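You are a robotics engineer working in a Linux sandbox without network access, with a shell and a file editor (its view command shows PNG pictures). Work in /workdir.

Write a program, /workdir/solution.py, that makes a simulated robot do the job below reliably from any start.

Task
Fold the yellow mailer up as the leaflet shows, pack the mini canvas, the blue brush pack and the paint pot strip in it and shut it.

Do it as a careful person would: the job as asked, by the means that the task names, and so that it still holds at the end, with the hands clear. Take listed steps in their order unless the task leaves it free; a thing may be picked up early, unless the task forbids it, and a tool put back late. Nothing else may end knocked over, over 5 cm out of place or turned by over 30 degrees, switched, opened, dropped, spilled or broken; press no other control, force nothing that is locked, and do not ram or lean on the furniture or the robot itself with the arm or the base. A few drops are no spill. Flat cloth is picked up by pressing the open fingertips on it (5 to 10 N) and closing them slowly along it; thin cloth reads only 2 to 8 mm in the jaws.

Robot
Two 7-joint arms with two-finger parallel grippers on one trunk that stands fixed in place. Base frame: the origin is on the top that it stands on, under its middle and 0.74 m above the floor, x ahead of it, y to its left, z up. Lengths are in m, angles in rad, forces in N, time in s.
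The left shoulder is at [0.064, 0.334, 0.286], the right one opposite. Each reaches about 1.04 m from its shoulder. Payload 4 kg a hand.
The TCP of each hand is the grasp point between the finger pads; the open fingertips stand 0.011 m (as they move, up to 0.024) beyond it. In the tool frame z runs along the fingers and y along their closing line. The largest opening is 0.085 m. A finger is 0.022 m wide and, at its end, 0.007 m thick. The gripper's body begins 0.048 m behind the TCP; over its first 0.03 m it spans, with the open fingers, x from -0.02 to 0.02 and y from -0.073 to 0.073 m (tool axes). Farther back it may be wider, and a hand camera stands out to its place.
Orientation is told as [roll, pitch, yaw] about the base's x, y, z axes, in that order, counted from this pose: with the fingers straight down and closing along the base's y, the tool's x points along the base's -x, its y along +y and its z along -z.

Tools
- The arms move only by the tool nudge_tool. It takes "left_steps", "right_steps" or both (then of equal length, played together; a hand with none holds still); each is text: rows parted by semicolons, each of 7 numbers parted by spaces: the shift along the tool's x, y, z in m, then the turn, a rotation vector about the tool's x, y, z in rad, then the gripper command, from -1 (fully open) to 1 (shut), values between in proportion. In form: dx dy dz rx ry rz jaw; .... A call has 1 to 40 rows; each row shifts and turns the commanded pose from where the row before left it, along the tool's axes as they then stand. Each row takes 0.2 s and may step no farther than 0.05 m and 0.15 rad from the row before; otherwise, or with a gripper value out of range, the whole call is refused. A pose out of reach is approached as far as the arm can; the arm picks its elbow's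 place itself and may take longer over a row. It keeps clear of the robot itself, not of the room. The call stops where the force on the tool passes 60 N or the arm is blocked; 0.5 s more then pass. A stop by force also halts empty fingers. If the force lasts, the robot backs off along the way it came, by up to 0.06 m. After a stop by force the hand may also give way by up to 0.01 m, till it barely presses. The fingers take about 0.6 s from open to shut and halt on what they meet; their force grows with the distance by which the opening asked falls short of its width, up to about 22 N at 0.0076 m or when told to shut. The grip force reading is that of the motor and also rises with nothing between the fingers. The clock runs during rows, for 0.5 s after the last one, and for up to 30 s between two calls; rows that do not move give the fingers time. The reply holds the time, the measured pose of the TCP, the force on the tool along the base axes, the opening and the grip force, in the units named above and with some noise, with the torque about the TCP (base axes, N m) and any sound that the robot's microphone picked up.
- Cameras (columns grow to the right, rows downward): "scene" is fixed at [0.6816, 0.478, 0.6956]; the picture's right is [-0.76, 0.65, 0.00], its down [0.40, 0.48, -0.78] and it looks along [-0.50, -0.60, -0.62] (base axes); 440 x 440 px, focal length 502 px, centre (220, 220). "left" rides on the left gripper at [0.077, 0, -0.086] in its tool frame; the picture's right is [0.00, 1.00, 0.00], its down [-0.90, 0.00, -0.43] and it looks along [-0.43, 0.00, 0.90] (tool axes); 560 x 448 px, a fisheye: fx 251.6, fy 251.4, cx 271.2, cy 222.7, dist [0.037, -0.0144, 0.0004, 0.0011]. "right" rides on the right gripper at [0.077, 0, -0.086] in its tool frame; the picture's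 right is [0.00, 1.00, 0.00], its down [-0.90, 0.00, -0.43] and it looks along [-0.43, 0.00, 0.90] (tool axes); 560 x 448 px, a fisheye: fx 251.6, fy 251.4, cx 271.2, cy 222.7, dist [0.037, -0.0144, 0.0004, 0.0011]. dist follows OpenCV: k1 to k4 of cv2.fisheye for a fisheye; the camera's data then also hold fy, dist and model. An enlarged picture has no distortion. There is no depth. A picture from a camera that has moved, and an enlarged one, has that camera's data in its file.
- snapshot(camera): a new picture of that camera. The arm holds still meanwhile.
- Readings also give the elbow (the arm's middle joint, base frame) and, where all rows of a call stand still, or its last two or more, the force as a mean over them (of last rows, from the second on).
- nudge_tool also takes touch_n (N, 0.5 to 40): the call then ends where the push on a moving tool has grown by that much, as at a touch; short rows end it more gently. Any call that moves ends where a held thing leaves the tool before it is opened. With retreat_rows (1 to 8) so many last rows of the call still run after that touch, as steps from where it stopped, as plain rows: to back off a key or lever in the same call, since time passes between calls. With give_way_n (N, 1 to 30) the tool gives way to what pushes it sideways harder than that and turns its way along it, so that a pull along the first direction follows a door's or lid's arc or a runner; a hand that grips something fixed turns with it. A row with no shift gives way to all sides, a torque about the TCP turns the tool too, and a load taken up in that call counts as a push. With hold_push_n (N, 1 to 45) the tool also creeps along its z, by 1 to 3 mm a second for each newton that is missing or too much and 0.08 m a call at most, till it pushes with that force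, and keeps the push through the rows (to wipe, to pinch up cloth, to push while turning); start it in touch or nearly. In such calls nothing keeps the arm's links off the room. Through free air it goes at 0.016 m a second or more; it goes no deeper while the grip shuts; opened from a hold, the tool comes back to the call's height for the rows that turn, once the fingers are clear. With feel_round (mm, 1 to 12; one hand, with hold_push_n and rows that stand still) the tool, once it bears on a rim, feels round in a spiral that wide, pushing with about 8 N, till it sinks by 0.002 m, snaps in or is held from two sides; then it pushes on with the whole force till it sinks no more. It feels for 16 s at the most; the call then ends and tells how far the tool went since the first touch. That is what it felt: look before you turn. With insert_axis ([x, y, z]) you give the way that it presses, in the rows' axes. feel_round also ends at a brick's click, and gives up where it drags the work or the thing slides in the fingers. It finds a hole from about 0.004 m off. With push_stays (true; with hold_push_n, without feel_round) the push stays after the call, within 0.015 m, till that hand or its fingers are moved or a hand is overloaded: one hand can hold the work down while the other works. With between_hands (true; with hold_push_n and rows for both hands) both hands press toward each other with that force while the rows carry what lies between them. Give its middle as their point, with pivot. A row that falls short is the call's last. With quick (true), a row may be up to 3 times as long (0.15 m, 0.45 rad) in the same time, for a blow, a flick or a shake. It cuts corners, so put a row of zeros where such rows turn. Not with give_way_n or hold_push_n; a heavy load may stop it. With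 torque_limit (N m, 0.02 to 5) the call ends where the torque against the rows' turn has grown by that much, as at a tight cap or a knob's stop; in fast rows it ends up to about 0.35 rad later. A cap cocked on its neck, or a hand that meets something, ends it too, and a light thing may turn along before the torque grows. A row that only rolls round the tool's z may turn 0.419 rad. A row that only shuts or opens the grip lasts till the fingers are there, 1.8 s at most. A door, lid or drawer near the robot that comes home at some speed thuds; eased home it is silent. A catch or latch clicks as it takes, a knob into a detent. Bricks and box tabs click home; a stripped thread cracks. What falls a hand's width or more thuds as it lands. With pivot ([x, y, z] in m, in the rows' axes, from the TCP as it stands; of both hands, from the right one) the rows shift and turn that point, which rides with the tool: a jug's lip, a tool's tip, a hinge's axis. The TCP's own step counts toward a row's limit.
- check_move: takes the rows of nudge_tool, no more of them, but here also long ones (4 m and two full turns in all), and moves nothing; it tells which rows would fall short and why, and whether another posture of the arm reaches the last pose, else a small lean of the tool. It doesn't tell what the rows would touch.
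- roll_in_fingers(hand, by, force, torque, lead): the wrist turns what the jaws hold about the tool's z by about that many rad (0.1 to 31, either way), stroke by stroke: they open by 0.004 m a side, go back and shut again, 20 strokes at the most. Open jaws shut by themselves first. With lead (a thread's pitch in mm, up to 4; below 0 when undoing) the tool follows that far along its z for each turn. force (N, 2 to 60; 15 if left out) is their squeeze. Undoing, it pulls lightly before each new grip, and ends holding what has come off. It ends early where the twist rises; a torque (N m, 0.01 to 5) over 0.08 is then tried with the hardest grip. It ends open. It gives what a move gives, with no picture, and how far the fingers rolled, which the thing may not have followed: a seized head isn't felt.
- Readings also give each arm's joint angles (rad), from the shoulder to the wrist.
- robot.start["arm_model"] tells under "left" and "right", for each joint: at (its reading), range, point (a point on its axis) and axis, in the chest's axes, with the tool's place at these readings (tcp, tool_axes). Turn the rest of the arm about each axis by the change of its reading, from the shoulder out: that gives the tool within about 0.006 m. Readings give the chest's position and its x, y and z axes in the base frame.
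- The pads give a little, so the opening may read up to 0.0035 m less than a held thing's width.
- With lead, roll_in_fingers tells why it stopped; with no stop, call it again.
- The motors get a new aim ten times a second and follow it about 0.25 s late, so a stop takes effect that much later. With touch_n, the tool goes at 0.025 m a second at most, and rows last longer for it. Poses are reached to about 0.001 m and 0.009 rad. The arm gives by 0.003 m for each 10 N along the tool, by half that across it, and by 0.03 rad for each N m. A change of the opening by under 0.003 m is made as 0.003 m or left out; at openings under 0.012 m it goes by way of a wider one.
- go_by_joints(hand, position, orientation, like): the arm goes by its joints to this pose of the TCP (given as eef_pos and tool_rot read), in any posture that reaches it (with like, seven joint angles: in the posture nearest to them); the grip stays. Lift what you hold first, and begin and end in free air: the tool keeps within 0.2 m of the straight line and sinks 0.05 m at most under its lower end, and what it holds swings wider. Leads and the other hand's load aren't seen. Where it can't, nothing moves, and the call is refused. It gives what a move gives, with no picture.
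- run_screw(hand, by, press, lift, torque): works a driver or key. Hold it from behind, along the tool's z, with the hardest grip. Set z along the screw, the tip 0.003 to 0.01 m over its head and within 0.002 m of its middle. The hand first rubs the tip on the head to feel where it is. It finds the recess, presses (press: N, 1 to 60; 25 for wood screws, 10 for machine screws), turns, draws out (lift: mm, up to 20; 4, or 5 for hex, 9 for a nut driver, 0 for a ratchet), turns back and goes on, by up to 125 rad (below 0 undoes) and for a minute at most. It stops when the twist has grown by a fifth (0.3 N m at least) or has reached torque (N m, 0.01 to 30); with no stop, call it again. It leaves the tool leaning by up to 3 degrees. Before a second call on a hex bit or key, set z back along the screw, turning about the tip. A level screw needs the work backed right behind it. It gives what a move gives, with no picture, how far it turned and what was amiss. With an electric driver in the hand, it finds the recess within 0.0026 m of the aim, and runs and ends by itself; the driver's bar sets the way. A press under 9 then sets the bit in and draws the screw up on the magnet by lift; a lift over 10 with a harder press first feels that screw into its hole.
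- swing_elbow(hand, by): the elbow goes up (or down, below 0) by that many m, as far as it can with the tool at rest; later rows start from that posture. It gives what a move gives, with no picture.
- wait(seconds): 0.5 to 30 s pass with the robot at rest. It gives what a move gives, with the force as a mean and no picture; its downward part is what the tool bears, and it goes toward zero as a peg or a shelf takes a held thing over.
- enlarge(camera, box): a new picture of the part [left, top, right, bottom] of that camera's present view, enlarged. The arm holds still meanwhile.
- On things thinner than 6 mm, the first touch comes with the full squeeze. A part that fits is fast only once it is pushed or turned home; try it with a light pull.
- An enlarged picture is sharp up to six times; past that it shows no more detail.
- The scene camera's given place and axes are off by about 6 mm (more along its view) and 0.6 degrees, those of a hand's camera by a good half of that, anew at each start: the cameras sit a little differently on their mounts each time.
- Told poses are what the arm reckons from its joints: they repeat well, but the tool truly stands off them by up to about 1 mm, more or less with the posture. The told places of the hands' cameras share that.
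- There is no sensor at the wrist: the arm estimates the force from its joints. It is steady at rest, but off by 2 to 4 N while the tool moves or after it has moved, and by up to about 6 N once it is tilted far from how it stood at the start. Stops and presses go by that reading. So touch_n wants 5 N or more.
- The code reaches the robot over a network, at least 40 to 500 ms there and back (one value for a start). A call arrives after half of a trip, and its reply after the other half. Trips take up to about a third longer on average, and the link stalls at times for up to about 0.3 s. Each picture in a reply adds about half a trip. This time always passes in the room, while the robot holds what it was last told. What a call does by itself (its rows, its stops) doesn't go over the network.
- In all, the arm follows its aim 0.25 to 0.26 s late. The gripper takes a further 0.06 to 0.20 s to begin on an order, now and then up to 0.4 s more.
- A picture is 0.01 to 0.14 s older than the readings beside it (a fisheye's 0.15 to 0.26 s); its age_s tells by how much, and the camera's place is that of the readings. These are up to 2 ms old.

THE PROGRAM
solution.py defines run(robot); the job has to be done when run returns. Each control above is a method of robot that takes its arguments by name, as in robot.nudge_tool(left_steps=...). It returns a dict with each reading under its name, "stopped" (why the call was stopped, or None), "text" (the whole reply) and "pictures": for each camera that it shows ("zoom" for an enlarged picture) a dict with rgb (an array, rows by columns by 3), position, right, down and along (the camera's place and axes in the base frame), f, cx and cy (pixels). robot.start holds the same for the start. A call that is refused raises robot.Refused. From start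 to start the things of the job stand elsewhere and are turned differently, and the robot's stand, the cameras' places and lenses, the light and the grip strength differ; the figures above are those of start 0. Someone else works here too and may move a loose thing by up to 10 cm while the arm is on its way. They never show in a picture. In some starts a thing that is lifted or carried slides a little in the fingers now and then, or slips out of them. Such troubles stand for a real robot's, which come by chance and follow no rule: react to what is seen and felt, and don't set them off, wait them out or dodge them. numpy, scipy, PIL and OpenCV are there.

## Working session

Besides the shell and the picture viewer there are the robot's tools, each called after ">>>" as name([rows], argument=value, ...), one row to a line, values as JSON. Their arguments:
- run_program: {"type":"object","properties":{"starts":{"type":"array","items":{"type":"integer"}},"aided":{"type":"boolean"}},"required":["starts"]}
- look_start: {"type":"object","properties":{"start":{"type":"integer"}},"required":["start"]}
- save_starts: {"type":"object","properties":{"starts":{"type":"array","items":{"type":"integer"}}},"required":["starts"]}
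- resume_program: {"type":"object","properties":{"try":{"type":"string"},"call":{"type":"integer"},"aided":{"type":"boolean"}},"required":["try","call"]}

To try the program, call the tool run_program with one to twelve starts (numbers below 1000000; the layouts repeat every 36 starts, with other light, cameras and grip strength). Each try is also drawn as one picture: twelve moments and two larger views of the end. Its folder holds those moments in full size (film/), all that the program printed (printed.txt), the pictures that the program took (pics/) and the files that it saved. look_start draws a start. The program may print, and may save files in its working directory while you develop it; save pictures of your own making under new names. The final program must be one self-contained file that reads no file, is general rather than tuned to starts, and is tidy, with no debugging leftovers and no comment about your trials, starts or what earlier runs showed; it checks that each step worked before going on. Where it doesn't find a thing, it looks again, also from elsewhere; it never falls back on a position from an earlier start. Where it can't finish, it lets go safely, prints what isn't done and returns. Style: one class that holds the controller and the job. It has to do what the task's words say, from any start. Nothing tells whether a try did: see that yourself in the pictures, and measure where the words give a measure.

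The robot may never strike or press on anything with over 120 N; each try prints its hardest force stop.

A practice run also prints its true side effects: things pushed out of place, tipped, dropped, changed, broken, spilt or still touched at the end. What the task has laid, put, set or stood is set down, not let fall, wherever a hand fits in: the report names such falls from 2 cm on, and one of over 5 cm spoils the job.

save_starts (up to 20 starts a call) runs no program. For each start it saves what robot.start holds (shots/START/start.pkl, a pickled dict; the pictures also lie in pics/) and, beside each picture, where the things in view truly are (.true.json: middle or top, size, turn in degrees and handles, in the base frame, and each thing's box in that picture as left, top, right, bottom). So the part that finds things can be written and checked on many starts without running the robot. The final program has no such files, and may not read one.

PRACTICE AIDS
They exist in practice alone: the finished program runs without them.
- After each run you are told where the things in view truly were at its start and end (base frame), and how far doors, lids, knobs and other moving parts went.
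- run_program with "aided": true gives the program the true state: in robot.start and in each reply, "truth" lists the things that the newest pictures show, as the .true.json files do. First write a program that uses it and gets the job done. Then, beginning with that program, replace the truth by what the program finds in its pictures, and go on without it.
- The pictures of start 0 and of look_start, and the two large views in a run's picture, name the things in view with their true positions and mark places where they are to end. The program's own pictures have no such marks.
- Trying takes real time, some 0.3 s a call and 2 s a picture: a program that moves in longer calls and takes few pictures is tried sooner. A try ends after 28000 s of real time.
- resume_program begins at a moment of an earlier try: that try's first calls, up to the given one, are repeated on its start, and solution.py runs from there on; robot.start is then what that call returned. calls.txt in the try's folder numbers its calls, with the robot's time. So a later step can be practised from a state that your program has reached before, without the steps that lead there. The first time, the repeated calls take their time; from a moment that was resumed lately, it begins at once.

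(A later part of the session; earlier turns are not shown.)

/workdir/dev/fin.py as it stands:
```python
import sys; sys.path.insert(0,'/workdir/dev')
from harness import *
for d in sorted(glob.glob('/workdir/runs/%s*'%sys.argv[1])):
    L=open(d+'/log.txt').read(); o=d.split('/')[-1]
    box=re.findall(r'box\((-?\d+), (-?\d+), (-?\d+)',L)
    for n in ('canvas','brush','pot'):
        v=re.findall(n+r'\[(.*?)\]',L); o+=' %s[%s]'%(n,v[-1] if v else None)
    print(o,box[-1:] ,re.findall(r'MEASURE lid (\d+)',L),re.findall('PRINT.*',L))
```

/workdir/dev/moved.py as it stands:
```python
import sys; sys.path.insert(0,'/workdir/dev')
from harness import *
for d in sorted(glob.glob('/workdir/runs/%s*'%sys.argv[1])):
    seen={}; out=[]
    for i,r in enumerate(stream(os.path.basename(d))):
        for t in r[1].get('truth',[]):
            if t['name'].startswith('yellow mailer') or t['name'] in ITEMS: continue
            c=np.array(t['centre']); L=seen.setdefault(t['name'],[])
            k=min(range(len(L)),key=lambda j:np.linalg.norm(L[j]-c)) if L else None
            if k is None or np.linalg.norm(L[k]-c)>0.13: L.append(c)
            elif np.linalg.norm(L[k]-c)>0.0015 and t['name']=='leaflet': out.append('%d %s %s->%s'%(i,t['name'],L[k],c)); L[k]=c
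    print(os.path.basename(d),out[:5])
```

>>> run_program(starts=[305,293,294,302,309,337], aided=true)

```text
start 305: the program ran to its end; ended at 1212 s after 649 calls; force stops 0; side effects: none; picture: runs/079_start305/film.png
truly, at the start (base frame, m): yellow mailer middle [0.233, 0.075, 0.002], turned -102.0 degrees; mini canvas middle [0.311, -0.285, 0.008], turned -124.0 degrees; yellow mailer inside top [0.237, 0.075, 0.003], turned -102.0 degrees; blue brush pack middle [0.171, 0.428, 0.008], turned -88.0 degrees; paint pot strip middle [0.04, -0.167, 0.009], turned -41.0 degrees; leaflet middle [0.5, 0.453, 0.133], turned -92.0 degrees; yellow mailer left inner wall middle [0.278, 0.293, 0.002], turned to 0.0 degrees (shut 90.0, open 0.0); yellow mailer left back ear middle [0.357, 0.181, 0.002], turned to 0.0 degrees (shut 90.0, open 0.0); yellow mailer left lid wing middle [0.455, 0.153, 0.002], turned to 0.0 degrees (shut 90.0, open 0.0); yellow mailer left wall top middle [0.269, 0.253, 0.002], turned to 0.0 degrees (shut 90.0, open 0.0); yellow mailer left outer wall middle [0.261, 0.213, 0.002], turned to -0.0 degrees (shut 90.0, open 0.0); yellow mailer right lid wing middle [0.406, -0.083, 0.002], turned to 0.0 degrees (shut 90.0, open 0.0); yellow mailer right back ear middle [0.305, -0.071, 0.002], turned to 0.0 degrees (shut 90.0, open 0.0); yellow mailer lid middle [0.43, 0.035, 0.002], turned to -0.0 degrees (shut 90.0, open 0.0); yellow mailer tuck flap middle [0.525, 0.016, 0.002], turned to -0.0 degrees (shut 90.0, open 0.0); yellow mailer back wall middle [0.333, 0.055, 0.002], turned to -0.0 degrees (shut 90.0, open 0.0)
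truly, at the end (base frame, m): yellow mailer right wall top middle [0.298, -0.141, 0.077], turned to 89.2 degrees (shut 90.0, open 0.0); yellow mailer left wall top middle [0.296, -0.342, 0.077], turned to 88.3 degrees (shut 90.0, open 0.0); yellow mailer right outer wall middle [0.298, -0.138, 0.039], turned to 89.6 degrees (shut 90.0, open 0.0); yellow mailer left outer wall middle [0.296, -0.345, 0.039], turned to 89.6 degrees (shut 90.0, open 0.0); yellow mailer right lid wing middle [0.297, -0.152, 0.046], turned to 95.7 degrees (shut 90.0, open 0.0); yellow mailer left lid wing middle [0.295, -0.331, 0.046], turned to 95.7 degrees (shut 90.0, open 0.0); yellow mailer right inner wall middle [0.298, -0.145, 0.04], turned to 90.3 degrees (shut 90.0, open 0.0); yellow mailer left inner wall middle [0.296, -0.338, 0.04], turned to 91.1 degrees (shut 90.0, open 0.0); yellow mailer lid middle [0.297, -0.242, 0.074], turned to 91.3 degrees (shut 90.0, open 0.0); yellow mailer front wall middle [0.361, -0.242, 0.039], turned to 89.5 degrees (shut 90.0, open 0.0); leaflet middle [0.463, -0.87, 0.133], turned -90.0 degrees; yellow mailer back wall middle [0.234, -0.241, 0.039], turned to 90.8 degrees (shut 90.0, open 0.0)
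truly, parts that move: yellow mailer left inner wall turns from 90 (shut) to 0 (open) degrees: 0 at the start, 0 to 123.7 on the way, 91.1 at the end; yellow mailer left back ear turns from 90 (shut) to 0 (open) degrees: 0 at the start, 0 to 163.8 on the way, 89.6 at the end; yellow mailer left lid wing turns from 90 (shut) to 0 (open) degrees: 0 at the start, 0 to 167 on the way, 95.7 at the end; yellow mailer left wall top turns from 90 (shut) to 0 (open) degrees: 0 at the start, 0 to 89.9 on the way, 88.3 at the end; yellow mailer left outer wall turns from 90 (shut) to 0 (open) degrees: -0 at the start, -0 to 90.4 on the way, 89.6 at the end; yellow mailer right lid wing turns from 90 (shut) to 0 (open) degrees: 0 at the start, 0 to 171.4 on the way, 95.7 at the end; yellow mailer right back ear turns from 90 (shut) to 0 (open) degrees: 0 at the start, 0 to 164 on the way, 89.6 at the end; yellow mailer lid turns from 90 (shut) to 0 (open) degrees: -0 at the start, -54.6 to 91.3 on the way, 91.3 at the end

start 293: the program ran to its end; ended at 1173 s after 637 calls; force stops 0; side effects: none; picture: runs/079_start293/film.png
truly, at the start (base frame, m): yellow mailer middle [0.192, 0.169, 0.002], turned -92.0 degrees; mini canvas middle [0.23, -0.153, 0.008], turned -129.0 degrees; yellow mailer inside top [0.196, 0.169, 0.003], turned -92.0 degrees; blue brush pack middle [0.221, 0.527, 0.008], turned 21.0 degrees; paint pot strip middle [0.042, -0.153, 0.009], turned -147.0 degrees; leaflet middle [0.474, 0.593, 0.133], turned -101.0 degrees; yellow mailer right lid wing middle [0.389, 0.041, 0.002], turned to 0.0 degrees (shut 90.0, open 0.0); yellow mailer right back ear middle [0.287, 0.036, 0.002], turned to 0.0 degrees (shut 90.0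, open 0.0); yellow mailer lid middle [0.393, 0.161, 0.002], turned to -0.0 degrees (shut 90.0, open 0.0); yellow mailer back wall middle [0.294, 0.165, 0.002], turned to -0.0 degrees (shut 90.0, open 0.0); yellow mailer tuck flap middle [0.489, 0.158, 0.002], turned to -0.0 degrees (shut 90.0, open 0.0); yellow mailer right outer wall middle [0.187, 0.028, 0.002], turned to -0.0 degrees (shut 90.0, open 0.0); yellow mailer right wall top middle [0.185, -0.013, 0.002], turned to 0.0 degrees (shut 90.0, open 0.0); yellow mailer right inner wall middle [0.184, -0.053, 0.002], turned to 0.0 degrees (shut 90.0, open 0.0); yellow mailer left lid wing middle [0.398, 0.281, 0.002], turned to 0.0 degrees (shut 90.0, open 0.0); yellow mailer left inner wall middle [0.2, 0.391, 0.002], turned to 0.0 degrees (shut 90.0, open 0.0)
truly, at the end (base frame, m): yellow mailer left wall top middle [0.298, -0.343, 0.077], turned to 88.8 degrees (shut 90.0, open 0.0); yellow mailer right wall top middle [0.299, -0.142, 0.077], turned to 88.2 degrees (shut 90.0, open 0.0); leaflet middle [0.463, -0.77, 0.133], turned -90.0 degrees; yellow mailer left outer wall middle [0.298, -0.346, 0.039], turned to 89.6 degrees (shut 90.0, open 0.0); yellow mailer right outer wall middle [0.299, -0.139, 0.039], turned to 89.6 degrees (shut 90.0, open 0.0); yellow mailer left lid wing middle [0.296, -0.331, 0.046], turned to 96.9 degrees (shut 90.0, open 0.0); yellow mailer left inner wall middle [0.298, -0.339, 0.04], turned to 90.6 degrees (shut 90.0, open 0.0); yellow mailer right lid wing middle [0.297, -0.154, 0.046], turned to 96.9 degrees (shut 90.0, open 0.0); yellow mailer right inner wall middle [0.299, -0.146, 0.04], turned to 91.2 degrees (shut 90.0, open 0.0); yellow mailer lid middle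 [0.298, -0.243, 0.074], turned to 91.5 degrees (shut 90.0, open 0.0); yellow mailer front wall middle [0.362, -0.243, 0.039], turned to 89.7 degrees (shut 90.0, open 0.0); canvas ledge middle [0.144, -0.685, 0.011], turned 180.0 degrees; yellow mailer back wall middle [0.235, -0.242, 0.039], turned to 90.7 degrees (shut 90.0, open 0.0); easel head rail middle [0.144, -0.76, 0.007], turned 0.0 degrees
truly, parts that move: yellow mailer right lid wing turns from 90 (shut) to 0 (open) degrees: 0 at the start, 0 to 168.7 on the way, 96.9 at the end; yellow mailer right back ear turns from 90 (shut) to 0 (open) degrees: 0 at the start, 0 to 164.7 on the way, 89.6 at the end; yellow mailer lid turns from 90 (shut) to 0 (open) degrees: -0 at the start, -54.5 to 91.5 on the way, 91.5 at the end; yellow mailer back wall turns from 90 (shut) to 0 (open) degrees: -0 at the start, -0.7 to 91 on the way, 90.7 at the end; yellow mailer tuck flap turns from 90 (shut) to 0 (open) degrees: -0 at the start, -0 to 111.1 on the way, 88.2 at the end; yellow mailer right outer wall turns from 90 (shut) to 0 (open) degrees: -0 at the start, -0 to 90.4 on the way, 89.6 at the end; yellow mailer right wall top turns from 90 (shut) to 0 (open) degrees: 0 at the start, 0 to 89.8 on the way, 88.2 at the end; yellow mailer right inner wall turns from 90 (shut) to 0 (open) degrees: 0 at the start, 0 to 123.2 on the way, 91.2 at the end

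start 294: the program ran to its end; ended at 1088 s after 547 calls; force stops 0; side effects: none; picture: runs/079_start294/film.png
truly, at the start (base frame, m): yellow mailer middle [0.179, 0.148, 0.002], turned -115.0 degrees; mini canvas middle [0.085, -0.186, 0.008], turned -38.0 degrees; yellow mailer inside top [0.183, 0.147, 0.003], turned -115.0 degrees; blue brush pack middle [0.095, 0.701, 0.008], turned -152.0 degrees; paint pot strip middle [0.21, -0.187, 0.009], turned 110.0 degrees; yellow mailer tuck flap middle [0.45, 0.023, 0.002], turned to -0.0 degrees (shut 90.0, open 0.0); yellow mailer left lid wing middle [0.413, 0.173, 0.002], turned to 0.0 degrees (shut 90.0, open 0.0); yellow mailer lid middle [0.362, 0.064, 0.002], turned to -0.0 degrees (shut 90.0, open 0.0); yellow mailer back wall middle [0.272, 0.106, 0.002], turned to -0.0 degrees (shut 90.0, open 0.0); yellow mailer left back ear middle [0.325, 0.223, 0.002], turned to 0.0 degrees (shut 90.0, open 0.0); leaflet middle [0.394, 0.645, 0.133], turned -103.0 degrees; yellow mailer right lid wing middle [0.312, -0.046, 0.002], turned to 0.0 degrees (shut 90.0, open 0.0); yellow mailer right back ear middle [0.216, -0.011, 0.002], turned to 0.0 degrees (shut 90.0, open 0.0); yellow mailer left inner wall middle [0.273, 0.35, 0.002], turned to 0.0 degrees (shut 90.0, open 0.0); yellow mailer left outer wall middle [0.239, 0.276, 0.002], turned to -0.0 degrees (shut 90.0, open 0.0); yellow mailer left wall top middle [0.256, 0.313, 0.002], turned to 0.0 degrees (shut 90.0, open 0.0)
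truly, at the end (base frame, m): yellow mailer middle [0.299, -0.242, 0.002], turned 89.0 degrees; leaflet middle [0.413, -0.72, 0.133], turned -90.0 degrees; yellow mailer right wall top middle [0.3, -0.142, 0.077], turned to 89.1 degrees (shut 90.0, open 0.0); yellow mailer left wall top middle [0.297, -0.343, 0.077], turned to 88.0 degrees (shut 90.0, open 0.0); yellow mailer right outer wall middle [0.3, -0.139, 0.039], turned to 89.6 degrees (shut 90.0, open 0.0); yellow mailer left outer wall middle [0.297, -0.346, 0.039], turned to 89.6 degrees (shut 90.0, open 0.0); yellow mailer right lid wing middle [0.299, -0.154, 0.046], turned to 98.0 degrees (shut 90.0, open 0.0); yellow mailer right inner wall middle [0.3, -0.146, 0.04], turned to 90.4 degrees (shut 90.0, open 0.0); yellow mailer left lid wing middle [0.296, -0.331, 0.046], turned to 97.1 degrees (shut 90.0, open 0.0); yellow mailer left inner wall middle [0.297, -0.339, 0.04], turned to 91.4 degrees (shut 90.0, open 0.0); yellow mailer lid middle [0.298, -0.242, 0.074], turned to 91.2 degrees (shut 90.0, open 0.0); yellow mailer front wall middle [0.363, -0.243, 0.039], turned to 89.4 degrees (shut 90.0, open 0.0); canvas ledge middle [0.094, -0.635, 0.011], turned -180.0 degrees; yellow mailer back wall middle [0.235, -0.241, 0.039], turned to 91.0 degrees (shut 90.0, open 0.0)
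truly, parts that move: yellow mailer tuck flap turns from 90 (shut) to 0 (open) degrees: -0 at the start, -0.7 to 111.6 on the way, 88.5 at the end; yellow mailer left lid wing turns from 90 (shut) to 0 (open) degrees: 0 at the start, 0 to 168.7 on the way, 97.1 at the end; yellow mailer lid turns from 90 (shut) to 0 (open) degrees: -0 at the start, -54.4 to 91.2 on the way, 91.2 at the end; yellow mailer back wall turns from 90 (shut) to 0 (open) degrees: -0 at the start, -0.6 to 91 on the way, 91 at the end; yellow mailer left back ear turns from 90 (shut) to 0 (open) degrees: 0 at the start, 0 to 165.5 on the way, 89.6 at the end; yellow mailer right lid wing turns from 90 (shut) to 0 (open) degrees: 0 at the start, 0 to 169.7 on the way, 98 at the end; yellow mailer right back ear turns from 90 (shut) to 0 (open) degrees: 0 at the start, 0 to 163.1 on the way, 89.6 at the end; yellow mailer left inner wall turns from 90 (shut) to 0 (open) degrees: 0 at the start, 0 to 122.1 on the way, 91.4 at the end

start 302: the program ran to its end; ended at 1115 s after 555 calls; force stops 0; side effects: none; picture: runs/079_start302/film.png
truly, at the start (base frame, m): yellow mailer middle [0.24, -0.033, 0.002], turned -65.0 degrees; mini canvas middle [0.186, -0.299, 0.008], turned 80.0 degrees; yellow mailer inside top [0.243, -0.031, 0.003], turned -65.0 degrees; blue brush pack middle [0.17, 0.425, 0.008], turned 23.0 degrees; paint pot strip middle [0.027, -0.161, 0.009], turned 86.0 degrees; yellow mailer left lid wing middle [0.371, 0.162, 0.002], turned to 0.0 degrees (shut 90.0, open 0.0); yellow mailer tuck flap middle [0.509, 0.095, 0.002], turned to -0.0 degrees (shut 90.0, open 0.0); yellow mailer lid middle [0.422, 0.053, 0.002], turned to -0.0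 degrees (shut 90.0, open 0.0); yellow mailer left back ear middle [0.275, 0.127, 0.002], turned to 0.0 degrees (shut 90.0, open 0.0); yellow mailer back wall middle [0.332, 0.011, 0.002], turned to -0.0 degrees (shut 90.0, open 0.0); yellow mailer right lid wing middle [0.473, -0.055, 0.002], turned to 0.0 degrees (shut 90.0, open 0.0); yellow mailer right inner wall middle [0.335, -0.234, 0.002], turned to 0.0 degrees (shut 90.0, open 0.0); yellow mailer right wall top middle [0.317, -0.197, 0.002], turned to 0.0 degrees (shut 90.0, open 0.0); yellow mailer left outer wall middle [0.179, 0.095, 0.002], turned to -0.0 degrees (shut 90.0, open 0.0); yellow mailer right back ear middle [0.385, -0.106, 0.002], turned to 0.0 degrees (shut 90.0, open 0.0); yellow mailer left wall top middle [0.162, 0.132, 0.002], turned to 0.0 degrees (shut 90.0, open 0.0)
truly, at the end (base frame, m): yellow mailer right wall top middle [0.296, -0.141, 0.077], turned to 88.6 degrees (shut 90.0, open 0.0); yellow mailer left wall top middle [0.295, -0.341, 0.077], turned to 89.7 degrees (shut 90.0, open 0.0); yellow mailer right outer wall middle [0.296, -0.138, 0.039], turned to 89.6 degrees (shut 90.0, open 0.0); yellow mailer left outer wall middle [0.295, -0.345, 0.039], turned to 89.6 degrees (shut 90.0, open 0.0); yellow mailer right inner wall middle [0.296, -0.145, 0.04], turned to 90.8 degrees (shut 90.0, open 0.0); yellow mailer right lid wing middle [0.295, -0.153, 0.046], turned to 97.8 degrees (shut 90.0, open 0.0); yellow mailer left lid wing middle [0.294, -0.329, 0.046], turned to 97.7 degrees (shut 90.0, open 0.0); yellow mailer left inner wall middle [0.295, -0.338, 0.04], turned to 89.8 degrees (shut 90.0, open 0.0); yellow mailer lid middle [0.295, -0.241, 0.074], turned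 to 91.1 degrees (shut 90.0, open 0.0); yellow mailer front wall middle [0.36, -0.241, 0.039], turned to 89.3 degrees (shut 90.0, open 0.0); yellow mailer tuck flap middle [0.357, -0.241, 0.038], turned to 88.6 degrees (shut 90.0, open 0.0); leaflet middle [0.463, -0.87, 0.133], turned -90.0 degrees; yellow mailer back wall middle [0.232, -0.241, 0.039], turned to 91.0 degrees (shut 90.0, open 0.0)
truly, parts that move: yellow mailer left lid wing turns from 90 (shut) to 0 (open) degrees: 0 at the start, 0 to 168.3 on the way, 97.7 at the end; yellow mailer tuck flap turns from 90 (shut) to 0 (open) degrees: -0 at the start, -0.6 to 112.6 on the way, 88.6 at the end; yellow mailer lid turns from 90 (shut) to 0 (open) degrees: -0 at the start, -54 to 91.1 on the way, 91.1 at the end; yellow mailer left back ear turns from 90 (shut) to 0 (open) degrees: 0 at the start, 0 to 167 on the way, 89.6 at the end; yellow mailer back wall turns from 90 (shut) to 0 (open) degrees: -0 at the start, -0.2 to 91 on the way, 91 at the end; yellow mailer right lid wing turns from 90 (shut) to 0 (open) degrees: 0 at the start, 0 to 170 on the way, 97.8 at the end; yellow mailer right inner wall turns from 90 (shut) to 0 (open) degrees: 0 at the start, 0 to 123 on the way, 90.8 at the end; yellow mailer right wall top turns from 90 (shut) to 0 (open) degrees: 0 at the start, 0 to 90.4 on the way, 88.6 at the end

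start 309: the program ran to its end; ended at 1041 s after 567 calls; force stops 0; side effects: none; picture: runs/079_start309/film.png
truly, at the start (base frame, m): yellow mailer middle [0.143, 0.145, 0.002], turned -83.0 degrees; mini canvas middle [0.243, -0.201, 0.008], turned -85.0 degrees; yellow mailer inside top [0.147, 0.145, 0.003], turned -83.0 degrees; blue brush pack middle [0.037, 0.636, 0.008], turned 31.0 degrees; paint pot strip middle [0.027, -0.145, 0.009], turned 134.0 degrees; leaflet middle [0.411, 0.619, 0.133], turned -100.0 degrees; yellow mailer right lid wing middle [0.358, 0.05, 0.002], turned to 0.0 degrees (shut 90.0, open 0.0); yellow mailer lid middle [0.343, 0.169, 0.002], turned to -0.0 degrees (shut 90.0, open 0.0); yellow mailer right back ear middle [0.258, 0.029, 0.002], turned to 0.0 degrees (shut 90.0, open 0.0); yellow mailer tuck flap middle [0.439, 0.18, 0.002], turned to -0.0 degrees (shut 90.0, open 0.0); yellow mailer back wall middle [0.244, 0.157, 0.002], turned to -0.0 degrees (shut 90.0, open 0.0); yellow mailer right outer wall middle [0.16, 0.005, 0.002], turned to -0.0 degrees (shut 90.0, open 0.0); yellow mailer left lid wing middle [0.329, 0.288, 0.002], turned to 0.0 degrees (shut 90.0, open 0.0); yellow mailer right wall top middle [0.165, -0.036, 0.002], turned to 0.0 degrees (shut 90.0, open 0.0); yellow mailer right inner wall middle [0.17, -0.076, 0.002], turned to 0.0 degrees (shut 90.0, open 0.0); yellow mailer left back ear middle [0.227, 0.285, 0.002], turned to 0.0 degrees (shut 90.0, open 0.0)
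truly, at the end (base frame, m): leaflet middle [0.413, -0.72, 0.133], turned -90.0 degrees; yellow mailer right wall top middle [0.295, -0.14, 0.077], turned to 88.0 degrees (shut 90.0, open 0.0); yellow mailer left wall top middle [0.296, -0.34, 0.077], turned to 88.0 degrees (shut 90.0, open 0.0); yellow mailer right outer wall middle [0.295, -0.136, 0.039], turned to 89.6 degrees (shut 90.0, open 0.0); yellow mailer left outer wall middle [0.296, -0.343, 0.039], turned to 89.6 degrees (shut 90.0, open 0.0); yellow mailer right lid wing middle [0.294, -0.151, 0.046], turned to 96.2 degrees (shut 90.0, open 0.0); yellow mailer right inner wall middle [0.295, -0.144, 0.04], turned to 91.4 degrees (shut 90.0, open 0.0); yellow mailer left inner wall middle [0.296, -0.336, 0.04], turned to 91.5 degrees (shut 90.0, open 0.0); yellow mailer left lid wing middle [0.294, -0.328, 0.046], turned to 98.1 degrees (shut 90.0, open 0.0); yellow mailer lid middle [0.295, -0.24, 0.074], turned to 91.2 degrees (shut 90.0, open 0.0); yellow mailer front wall middle [0.36, -0.24, 0.039], turned to 89.4 degrees (shut 90.0, open 0.0); yellow mailer tuck flap middle [0.357, -0.24, 0.038], turned to 88.5 degrees (shut 90.0, open 0.0); canvas ledge middle [0.094, -0.635, 0.011], turned -180.0 degrees; yellow mailer back wall middle [0.232, -0.24, 0.039], turned to 90.9 degrees (shut 90.0, open 0.0)
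truly, parts that move: yellow mailer right lid wing turns from 90 (shut) to 0 (open) degrees: 0 at the start, 0 to 170.4 on the way, 96.2 at the end; yellow mailer lid turns from 90 (shut) to 0 (open) degrees: -0 at the start, -54 to 91.2 on the way, 91.2 at the end; yellow mailer right back ear turns from 90 (shut) to 0 (open) degrees: 0 at the start, 0 to 164.7 on the way, 89.6 at the end; yellow mailer tuck flap turns from 90 (shut) to 0 (open) degrees: -0 at the start, -0.3 to 111.6 on the way, 88.5 at the end; yellow mailer back wall turns from 90 (shut) to 0 (open) degrees: -0 at the start, -0.5 to 90.9 on the way, 90.9 at the end; yellow mailer right outer wall turns from 90 (shut) to 0 (open) degrees: -0 at the start, -0 to 90.4 on the way, 89.6 at the end; yellow mailer left lid wing turns from 90 (shut) to 0 (open) degrees: 0 at the start, 0 to 171 on the way, 98.1 at the end; yellow mailer right wall top turns from 90 (shut) to 0 (open) degrees: 0 at the start, 0 to 88.6 on the way, 88 at the end

start 337: the program ran to its end; ended at 1040 s after 583 calls; force stops 0; side effects: none; picture: runs/079_start337/film.png
truly, at the start (base frame, m): yellow mailer middle [0.205, 0.135, 0.002], turned -58.0 degrees; mini canvas middle [0.241, -0.249, 0.008], turned 165.0 degrees; yellow mailer inside top [0.209, 0.137, 0.003], turned -58.0 degrees; blue brush pack middle [0.041, 0.644, 0.008], turned 139.0 degrees; paint pot strip middle [0.122, -0.157, 0.009], turned -125.0 degrees; leaflet middle [0.403, 0.598, 0.133], turned -96.0 degrees; yellow mailer right back ear middle [0.359, 0.079, 0.002], turned to 0.0 degrees (shut 90.0, open 0.0); yellow mailer right wall top middle [0.302, -0.019, 0.002], turned to 0.0 degrees (shut 90.0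, open 0.0); yellow mailer right inner wall middle [0.323, -0.054, 0.002], turned to 0.0 degrees (shut 90.0, open 0.0); yellow mailer right outer wall middle [0.28, 0.015, 0.002], turned to -0.0 degrees (shut 90.0, open 0.0); yellow mailer right lid wing middle [0.44, 0.14, 0.002], turned to 0.0 degrees (shut 90.0, open 0.0); yellow mailer right front ear middle [0.189, -0.028, 0.002], turned to -0.0 degrees (shut 90.0, open 0.0); yellow mailer back wall middle [0.292, 0.189, 0.002], turned to -0.0 degrees (shut 90.0, open 0.0); yellow mailer lid middle [0.376, 0.242, 0.002], turned to -0.0 degrees (shut 90.0, open 0.0); yellow mailer front wall middle [0.12, 0.081, 0.002], turned to 0.0 degrees (shut 90.0, open 0.0); yellow mailer tuck flap middle [0.458, 0.293, 0.002], turned to -0.0 degrees (shut 90.0, open 0.0)
truly, at the end (base frame, m): yellow mailer middle [0.298, -0.241, 0.002], turned 89.0 degrees; yellow mailer left wall top middle [0.297, -0.342, 0.077], turned to 87.8 degrees (shut 90.0, open 0.0); yellow mailer right wall top middle [0.3, -0.141, 0.077], turned to 87.0 degrees (shut 90.0, open 0.0); leaflet middle [0.463, -0.77, 0.133], turned -90.0 degrees; yellow mailer left outer wall middle [0.297, -0.345, 0.039], turned to 89.6 degrees (shut 90.0, open 0.0); yellow mailer right outer wall middle [0.3, -0.138, 0.039], turned to 89.7 degrees (shut 90.0, open 0.0); yellow mailer right lid wing middle [0.298, -0.152, 0.046], turned to 95.7 degrees (shut 90.0, open 0.0); yellow mailer left inner wall middle [0.297, -0.338, 0.04], turned to 91.6 degrees (shut 90.0, open 0.0); yellow mailer right inner wall middle [0.3, -0.145, 0.04], turned to 92.4 degrees (shut 90.0, open 0.0); yellow mailer left lid wing middle [0.296, -0.329, 0.046], turned to 98.7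 degrees (shut 90.0, open 0.0); yellow mailer left back ear middle [0.262, -0.341, 0.037], turned to 89.6 degrees (shut 90.0, open 0.0); yellow mailer lid middle [0.298, -0.241, 0.074], turned to 91.2 degrees (shut 90.0, open 0.0); yellow mailer front wall middle [0.363, -0.242, 0.039], turned to 89.4 degrees (shut 90.0, open 0.0); canvas ledge middle [0.144, -0.685, 0.011], turned -180.0 degrees; yellow mailer back wall middle [0.235, -0.24, 0.039], turned to 90.9 degrees (shut 90.0, open 0.0); easel head rail middle [0.144, -0.76, 0.007], turned 0.0 degrees
truly, parts that move: yellow mailer right back ear turns from 90 (shut) to 0 (open) degrees: 0 at the start, 0 to 164.6 on the way, 89.6 at the end; yellow mailer right wall top turns from 90 (shut) to 0 (open) degrees: 0 at the start, 0 to 88.8 on the way, 87 at the end; yellow mailer right inner wall turns from 90 (shut) to 0 (open) degrees: 0 at the start, 0 to 123.4 on the way, 92.4 at the end; yellow mailer right outer wall turns from 90 (shut) to 0 (open) degrees: -0 at the start, -0 to 90.4 on the way, 89.7 at the end; yellow mailer right lid wing turns from 90 (shut) to 0 (open) degrees: 0 at the start, 0 to 171.4 on the way, 95.7 at the end; yellow mailer right front ear turns from 90 (shut) to 0 (open) degrees: -0 at the start, -24.7 to 156.1 on the way, 89.7 at the end; yellow mailer back wall turns from 90 (shut) to 0 (open) degrees: -0 at the start, -0.4 to 90.9 on the way, 90.9 at the end; yellow mailer lid turns from 90 (shut) to 0 (open) degrees: -0 at the start, -54.8 to 91.2 on the way, 91.2 at the end
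```

```bash
cd /workdir; python dev/fin.py 079; python dev/moved.py 079; python dev/high.py 079; grep LEANING runs/079*/log.txt | head; bash dev/s.sh 079 | cut -c1-220 | head -90
```

```text
079_start293 canvas[309 -242 11 1 0] brush[304 -242 27 -90 0] pot[303 -241 44 -90 0] [('298', '-243', '90')] ['91', '90'] []
079_start294 canvas[303 -240 11 -1 0] brush[303 -241 27 89 0] pot[300 -242 44 89 0] [('299', '-242', '89')] ['89', '89'] []
079_start302 canvas[298 -239 11 179 0] brush[297 -238 27 -91 0] pot[297 -240 44 90 0] [('295', '-241', '90')] ['92', '90'] []
079_start305 canvas[302 -240 11 -1 0] brush[300 -242 27 -91 0] pot[300 -243 44 90 0] [('297', '-242', '89')] ['88', '85'] []
079_start309 canvas[299 -235 11 0 0] brush[300 -238 27 -90 0] pot[297 -238 44 89 0] [('296', '-240', '90')] ['90', '90'] []
079_start337 canvas[305 -240 11 180 0] brush[300 -242 27 -91 0] pot[304 -240 44 -90 0] [('298', '-241', '89')] ['89', '89'] []
079_start293 []
079_start294 []
079_start302 []
079_start305 []
079_start309 []
079_start337 []
079_start293 5 SLIP (439, 0.06, 'row 18') (472, 0.07, 'row 31')
079_start309 21 67 put_asid l[ 0.02 -0.13]->[0.28 0.63] 
runs/079_start293/log.txt:LEANING True [-0.25  0.26  0.  ]
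runs/079_start293/log.txt:LEANING True [-0.25  0.26  1.57]
runs/079_start293/log.txt:LEANING True [-0.25  0.26  0.  ]
runs/079_start293/log.txt:LEANING True [-0.25  0.26  0.  ]
runs/079_start293/log.txt:LEANING True [-0.25  0.26  0.  ]
runs/079_start294/log.txt:LEANING True [-0.25  0.44 -0.79]
runs/079_start294/log.txt:LEANING True [-0.25  0.44  0.  ]
runs/079_start294/log.txt:LEANING True [-0.25  0.44 -0.79]
runs/079_start302/log.txt:LEANING True [-0.08  0.44 -1.57]
runs/079_start302/log.txt:LEANING True [-0.25  0.26 -0.79]
== /workdir/runs/079_start293
37 CHOSE left [ 0.228 -0.154  0.023] ((0, 0, 0),) n 27 top 0.32
44 CHOSE left [0.12  0.635 0.32 ] (([0.12  , 0.635 , 1.5708]),) n 41 top 0.32
58 CHOSE left [ 0.033 -0.16   0.027] ((0, 0, 0),) n 32 top 0.32
65 CHOSE left [0.29  0.705 0.32 ] (([0.28  , 0.695 , 0.7854]),) n 53 top 0.32
405 CHOSE left [0.123 0.636 0.023] ((0, 0, 0),) n 26 top 0.32
431 CHOSE left [0.23  0.526 0.028] ((0, -15, 0),) n 10 top 0.32
438 CHOSE left [0.14  0.621 0.32 ] (([0.14  , 0.615 , 1.5708]),) n 19 top 0.32
439 816 put_aside<stow L tip[854 159 34] e[-2 0 -1] F[0 0 2] w0.0 STOP stopped in row 18 (left hand): the held thing left the tool; the commanded pose is now the measured
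461 CHOSE left [0.147 0.613 0.026] ((0, 0, 0),) n 22 top 0.32
472 889 put_in<stow L tip[319 0 46] e[48 10 0] F[-1 1 1] w0.0 STOP stopped in row 31 (left hand): the held thing left the tool; the commanded pose is now the measured one
498 CHOSE right [0.285 0.123 0.026] ((, 0, 0),) n 26 top 0.32
523 CHOSE left [0.293 0.699 0.027] ((0, 0, 0),) n 10 top 0.32
595 FIT measure<measure<shut 277 [ 1.6 -1.7  0.1] rwt 92/89 rlw 123/97
595 MEASURE ('wing', 1) 123 true 97.1 [754, 2290, 1890, 1550, 1382, 1704, 1842, 1843, 1738, 1442, 1021, 650, 422, 0]
600 FIT approach<hold_down<hold_rim 275 [ 0.5 -2.7  0.1] rwt 92/88 rlw 126/97
610 FIT measure<measure<shut 261 [-0.4 -2.  -0.2] rwt 92/88 rlw 125/97 llw 91/97
616 FIT approach<tuck_in<shut 232 [ 0.1 -1.  -0.4] rwt 92/88 rlw 125/97 llw 92/97
627 FIT measure<measure<shut 184 [ 2.4 -0.1 -0.5] rwt 92/88 rlw 125/97 lwt 92/89 llw 92/97
637 FIT measure<measure<shut 470 [ 0.6 -0.7 -0.3] rwt 92/88 riw 88/91 rlw 125/97 lwt 92/89 llw 92/97
637 DONE
637 real 1683
== /workdir/runs/079_start294
48 CHOSE left [ 0.087 -0.187  0.023] ((0, 0, 0),) n 31 top 0.32
55 CHOSE left [0.46  0.335 0.32 ] (([0.46 , 0.335, 0.   ]),) n 23 top 0.32
69 CHOSE left [ 0.209 -0.172  0.027] ((, 0, 0),) n 28 top 0.32
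76 CHOSE left [0.17  0.585 0.32 ] (([0.18 , 0.595, 3.927]),) n 46 top 0.32
88 FIND paint pot strip 1.00 [182. 587. 217.] [ -0. -10.  -9.]
385 CHOSE left [0.457 0.334 0.023] ((0, 0, 0),) n 12 top 0.32
411 CHOSE left [0.096 0.701 0.026] ((, 0, 0),) n 16 top 0.32
436 CHOSE left [0.174 0.583 0.027] ((, 0, 0),) n 12 top 0.32
547 DONE
547 real 1527
== /workdir/runs/079_start302
36 CHOSE right [ 0.189 -0.287  0.026] ((, 35, 0),) n 32 top 0.32
43 CHOSE right [ 0.492 -0.493  0.32 ] (([ 0.5  , -0.485,  3.927]),) n 39 top 0.32
89 CHOSE left [ 0.03  -0.144  0.027] ((, 0, 0),) n 32 top 0.32
96 CHOSE left [0.12 0.6  0.32] (([0.12  , 0.615 , 4.7124]),) n 56 top 0.32
190 433 overbend<fold_front_ear R tip[-61 -45 49] e[-2 6 0] F[-1 0 -1] w3.4 STOP stopped in row 32 (right hand): the held thing left the tool; the commanded pose is now t
374 CHOSE right [ 0.498 -0.485  0.023] ((, 0, 0),) n 14 top 0.32
400 CHOSE left [0.182 0.426 0.029] ((, 25, 0),) n 34 top 0.32
407 CHOSE left [0.253 0.168 0.32 ] (([0.26 , 0.175, 3.927]),) n 33 top 0.32
416 CHOSE right [0.26  0.175 0.026] ((, 0, 0),) n 27 top 0.32
442 CHOSE left [0.121 0.597 0.027] ((, 0, 0),) n 24 top 0.32
555 DONE
555 real 1598
== /workdir/runs/079_start305
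37 CHOSE right [ 0.314 -0.282  0.026] ((, -15, 0),) n 17 top 0.32
44 CHOSE right [ 0.535 -0.505  0.32 ] (([ 0.54 , -0.505,  0.   ]),) n 59 top 0.32
61 CHOSE left [ 0.054 -0.177  0.027] ((0, 0, 0),) n 32 top 0.32
68 CHOSE left [0.3  0.49 0.32] (([0.3   , 0.475 , 1.5708]),) n 31 top 0.32
195 FIT measure<measure<fold_tray 319 [ 0.2 -0.9 -0. ] fw 88/12 rfe -12/0 lfe -11/0
195 MEASURE front 12 true 11.8 [14645, 829, 0, 461, 2739, 5943, 9422, 13005, 14492, 14584, 14693, 14996, 15382, 15787]
416 CHOSE right [ 0.531 -0.506  0.026] ((0, 15, 0),) n 10 top 0.32
423 CHOSE right [ 0.455 -0.505  0.32 ] (([ 0.46 , -0.505,  0.   ]),) n 5 top 0.32
431 CHOSE right [ 0.46  -0.505  0.023] ((0, 0, 0),) n 7 top 0.32
456 CHOSE left [0.175 0.439 0.028] ((0, 35, 0),) n 23 top 0.32
463 CHOSE left [0.169 0.626 0.32 ] (([0.16  , 0.635 , 2.3562]),) n 41 top 0.32
472 CHOSE left [0.16  0.635 0.026] ((0, 0, 0),) n 32 top 0.32
499 CHOSE left [0.302 0.488 0.027] ((0, 0, 0),) n 18 top 0.32
508 CHOSE left [0.3   0.492 0.027] ((, 0, 0),) n 18 top 0.32
513 CHOSE left [0.369 0.485 0.028] ((, 45, 28),) n 17 top 0.32
520 CHOSE left [0.313 0.405 0.32 ] (([0.32  , 0.435 , 4.7124]),) n 39 top 0.32
529 CHOSE left [0.32  0.42  0.027] ((, 0, 0),) n 20 top 0.32
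534 CHOSE left [0.319 0.428 0.027] ((, 0, 0),) n 17 top 0.32
631 1175 tuck_in<shut R tip[-11 -29 95] e[-1 -1 2] F[1 -3 3] w55.9 STOP stopped in row 13 (right hand): the held thing left the tool; the commanded pose is now the measur
649 MEASURE lid 85 true 91.3 [62, 12865, 12417, 10619, 7800, 5933, 4474, 2945, 1797, 590, 1, 0, 0, 0]
649 DONE
649 real 1713
== /workdir/runs/079_start309
37 CHOSE left [ 0.242 -0.202  0.023] ((0, 0, 0),) n 28 top 0.32
44 CHOSE left [0.22  0.575 0.32 ] (([0.22  , 0.575 , 0.7854]),) n 50 top 0.32
59 CHOSE left [ 0.021 -0.136  0.027] ((, 0, 0),) n 32 top 0.32
66 CHOSE left [0.2  0.74 0.32] (([0.2   , 0.755 , 4.7124]),) n 41 top 0.35
403 CHOSE left [0.22  0.572 0.023] ((0, 0, 0),) n 10 top 0.32
429 CHOSE left [0.042 0.634 0.026] ((0, 0, 0),) n 18 top 0.32
454 CHOSE left [0.203 0.739 0.027] ((, 0, 0),) n 22 top 0.32
549 1006 tuck_in<shut R tip[-9 -30 94] e[1 -2 1] F[1 -2 2] w56.5 STOP stopped in row 13 (right hand): the held thing left the tool; the commanded pose is now the measured
567 DONE
567 real 1512
== /workdir/runs/079_start337
37 CHOSE left [ 0.242 -0.249  0.023] ((, 0, 0),) n 32 top 0.32
44 CHOSE left [0.22  0.575 0.32 ] (([0.22 , 0.575, 3.927]),) n 38 top 0.32
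59 CHOSE left [ 0.118 -0.168  0.027] ((0, 0, 0),) n 30 top 0.32
66 CHOSE left [0.23  0.745 0.32 ] (([0.22  , 0.735 , 0.7854]),) n 56 top 0.32
417 CHOSE left [0.222 0.575 0.023] ((, 0, 0),) n 10 top 0.32
443 CHOSE left [0.045 0.644 0.026] ((0, 0, 0),) n 32 top 0.32
469 CHOSE left [0.233 0.739 0.027] ((0, 0, 0),) n 12 top 0.32
583 DONE
583 real 1551
```

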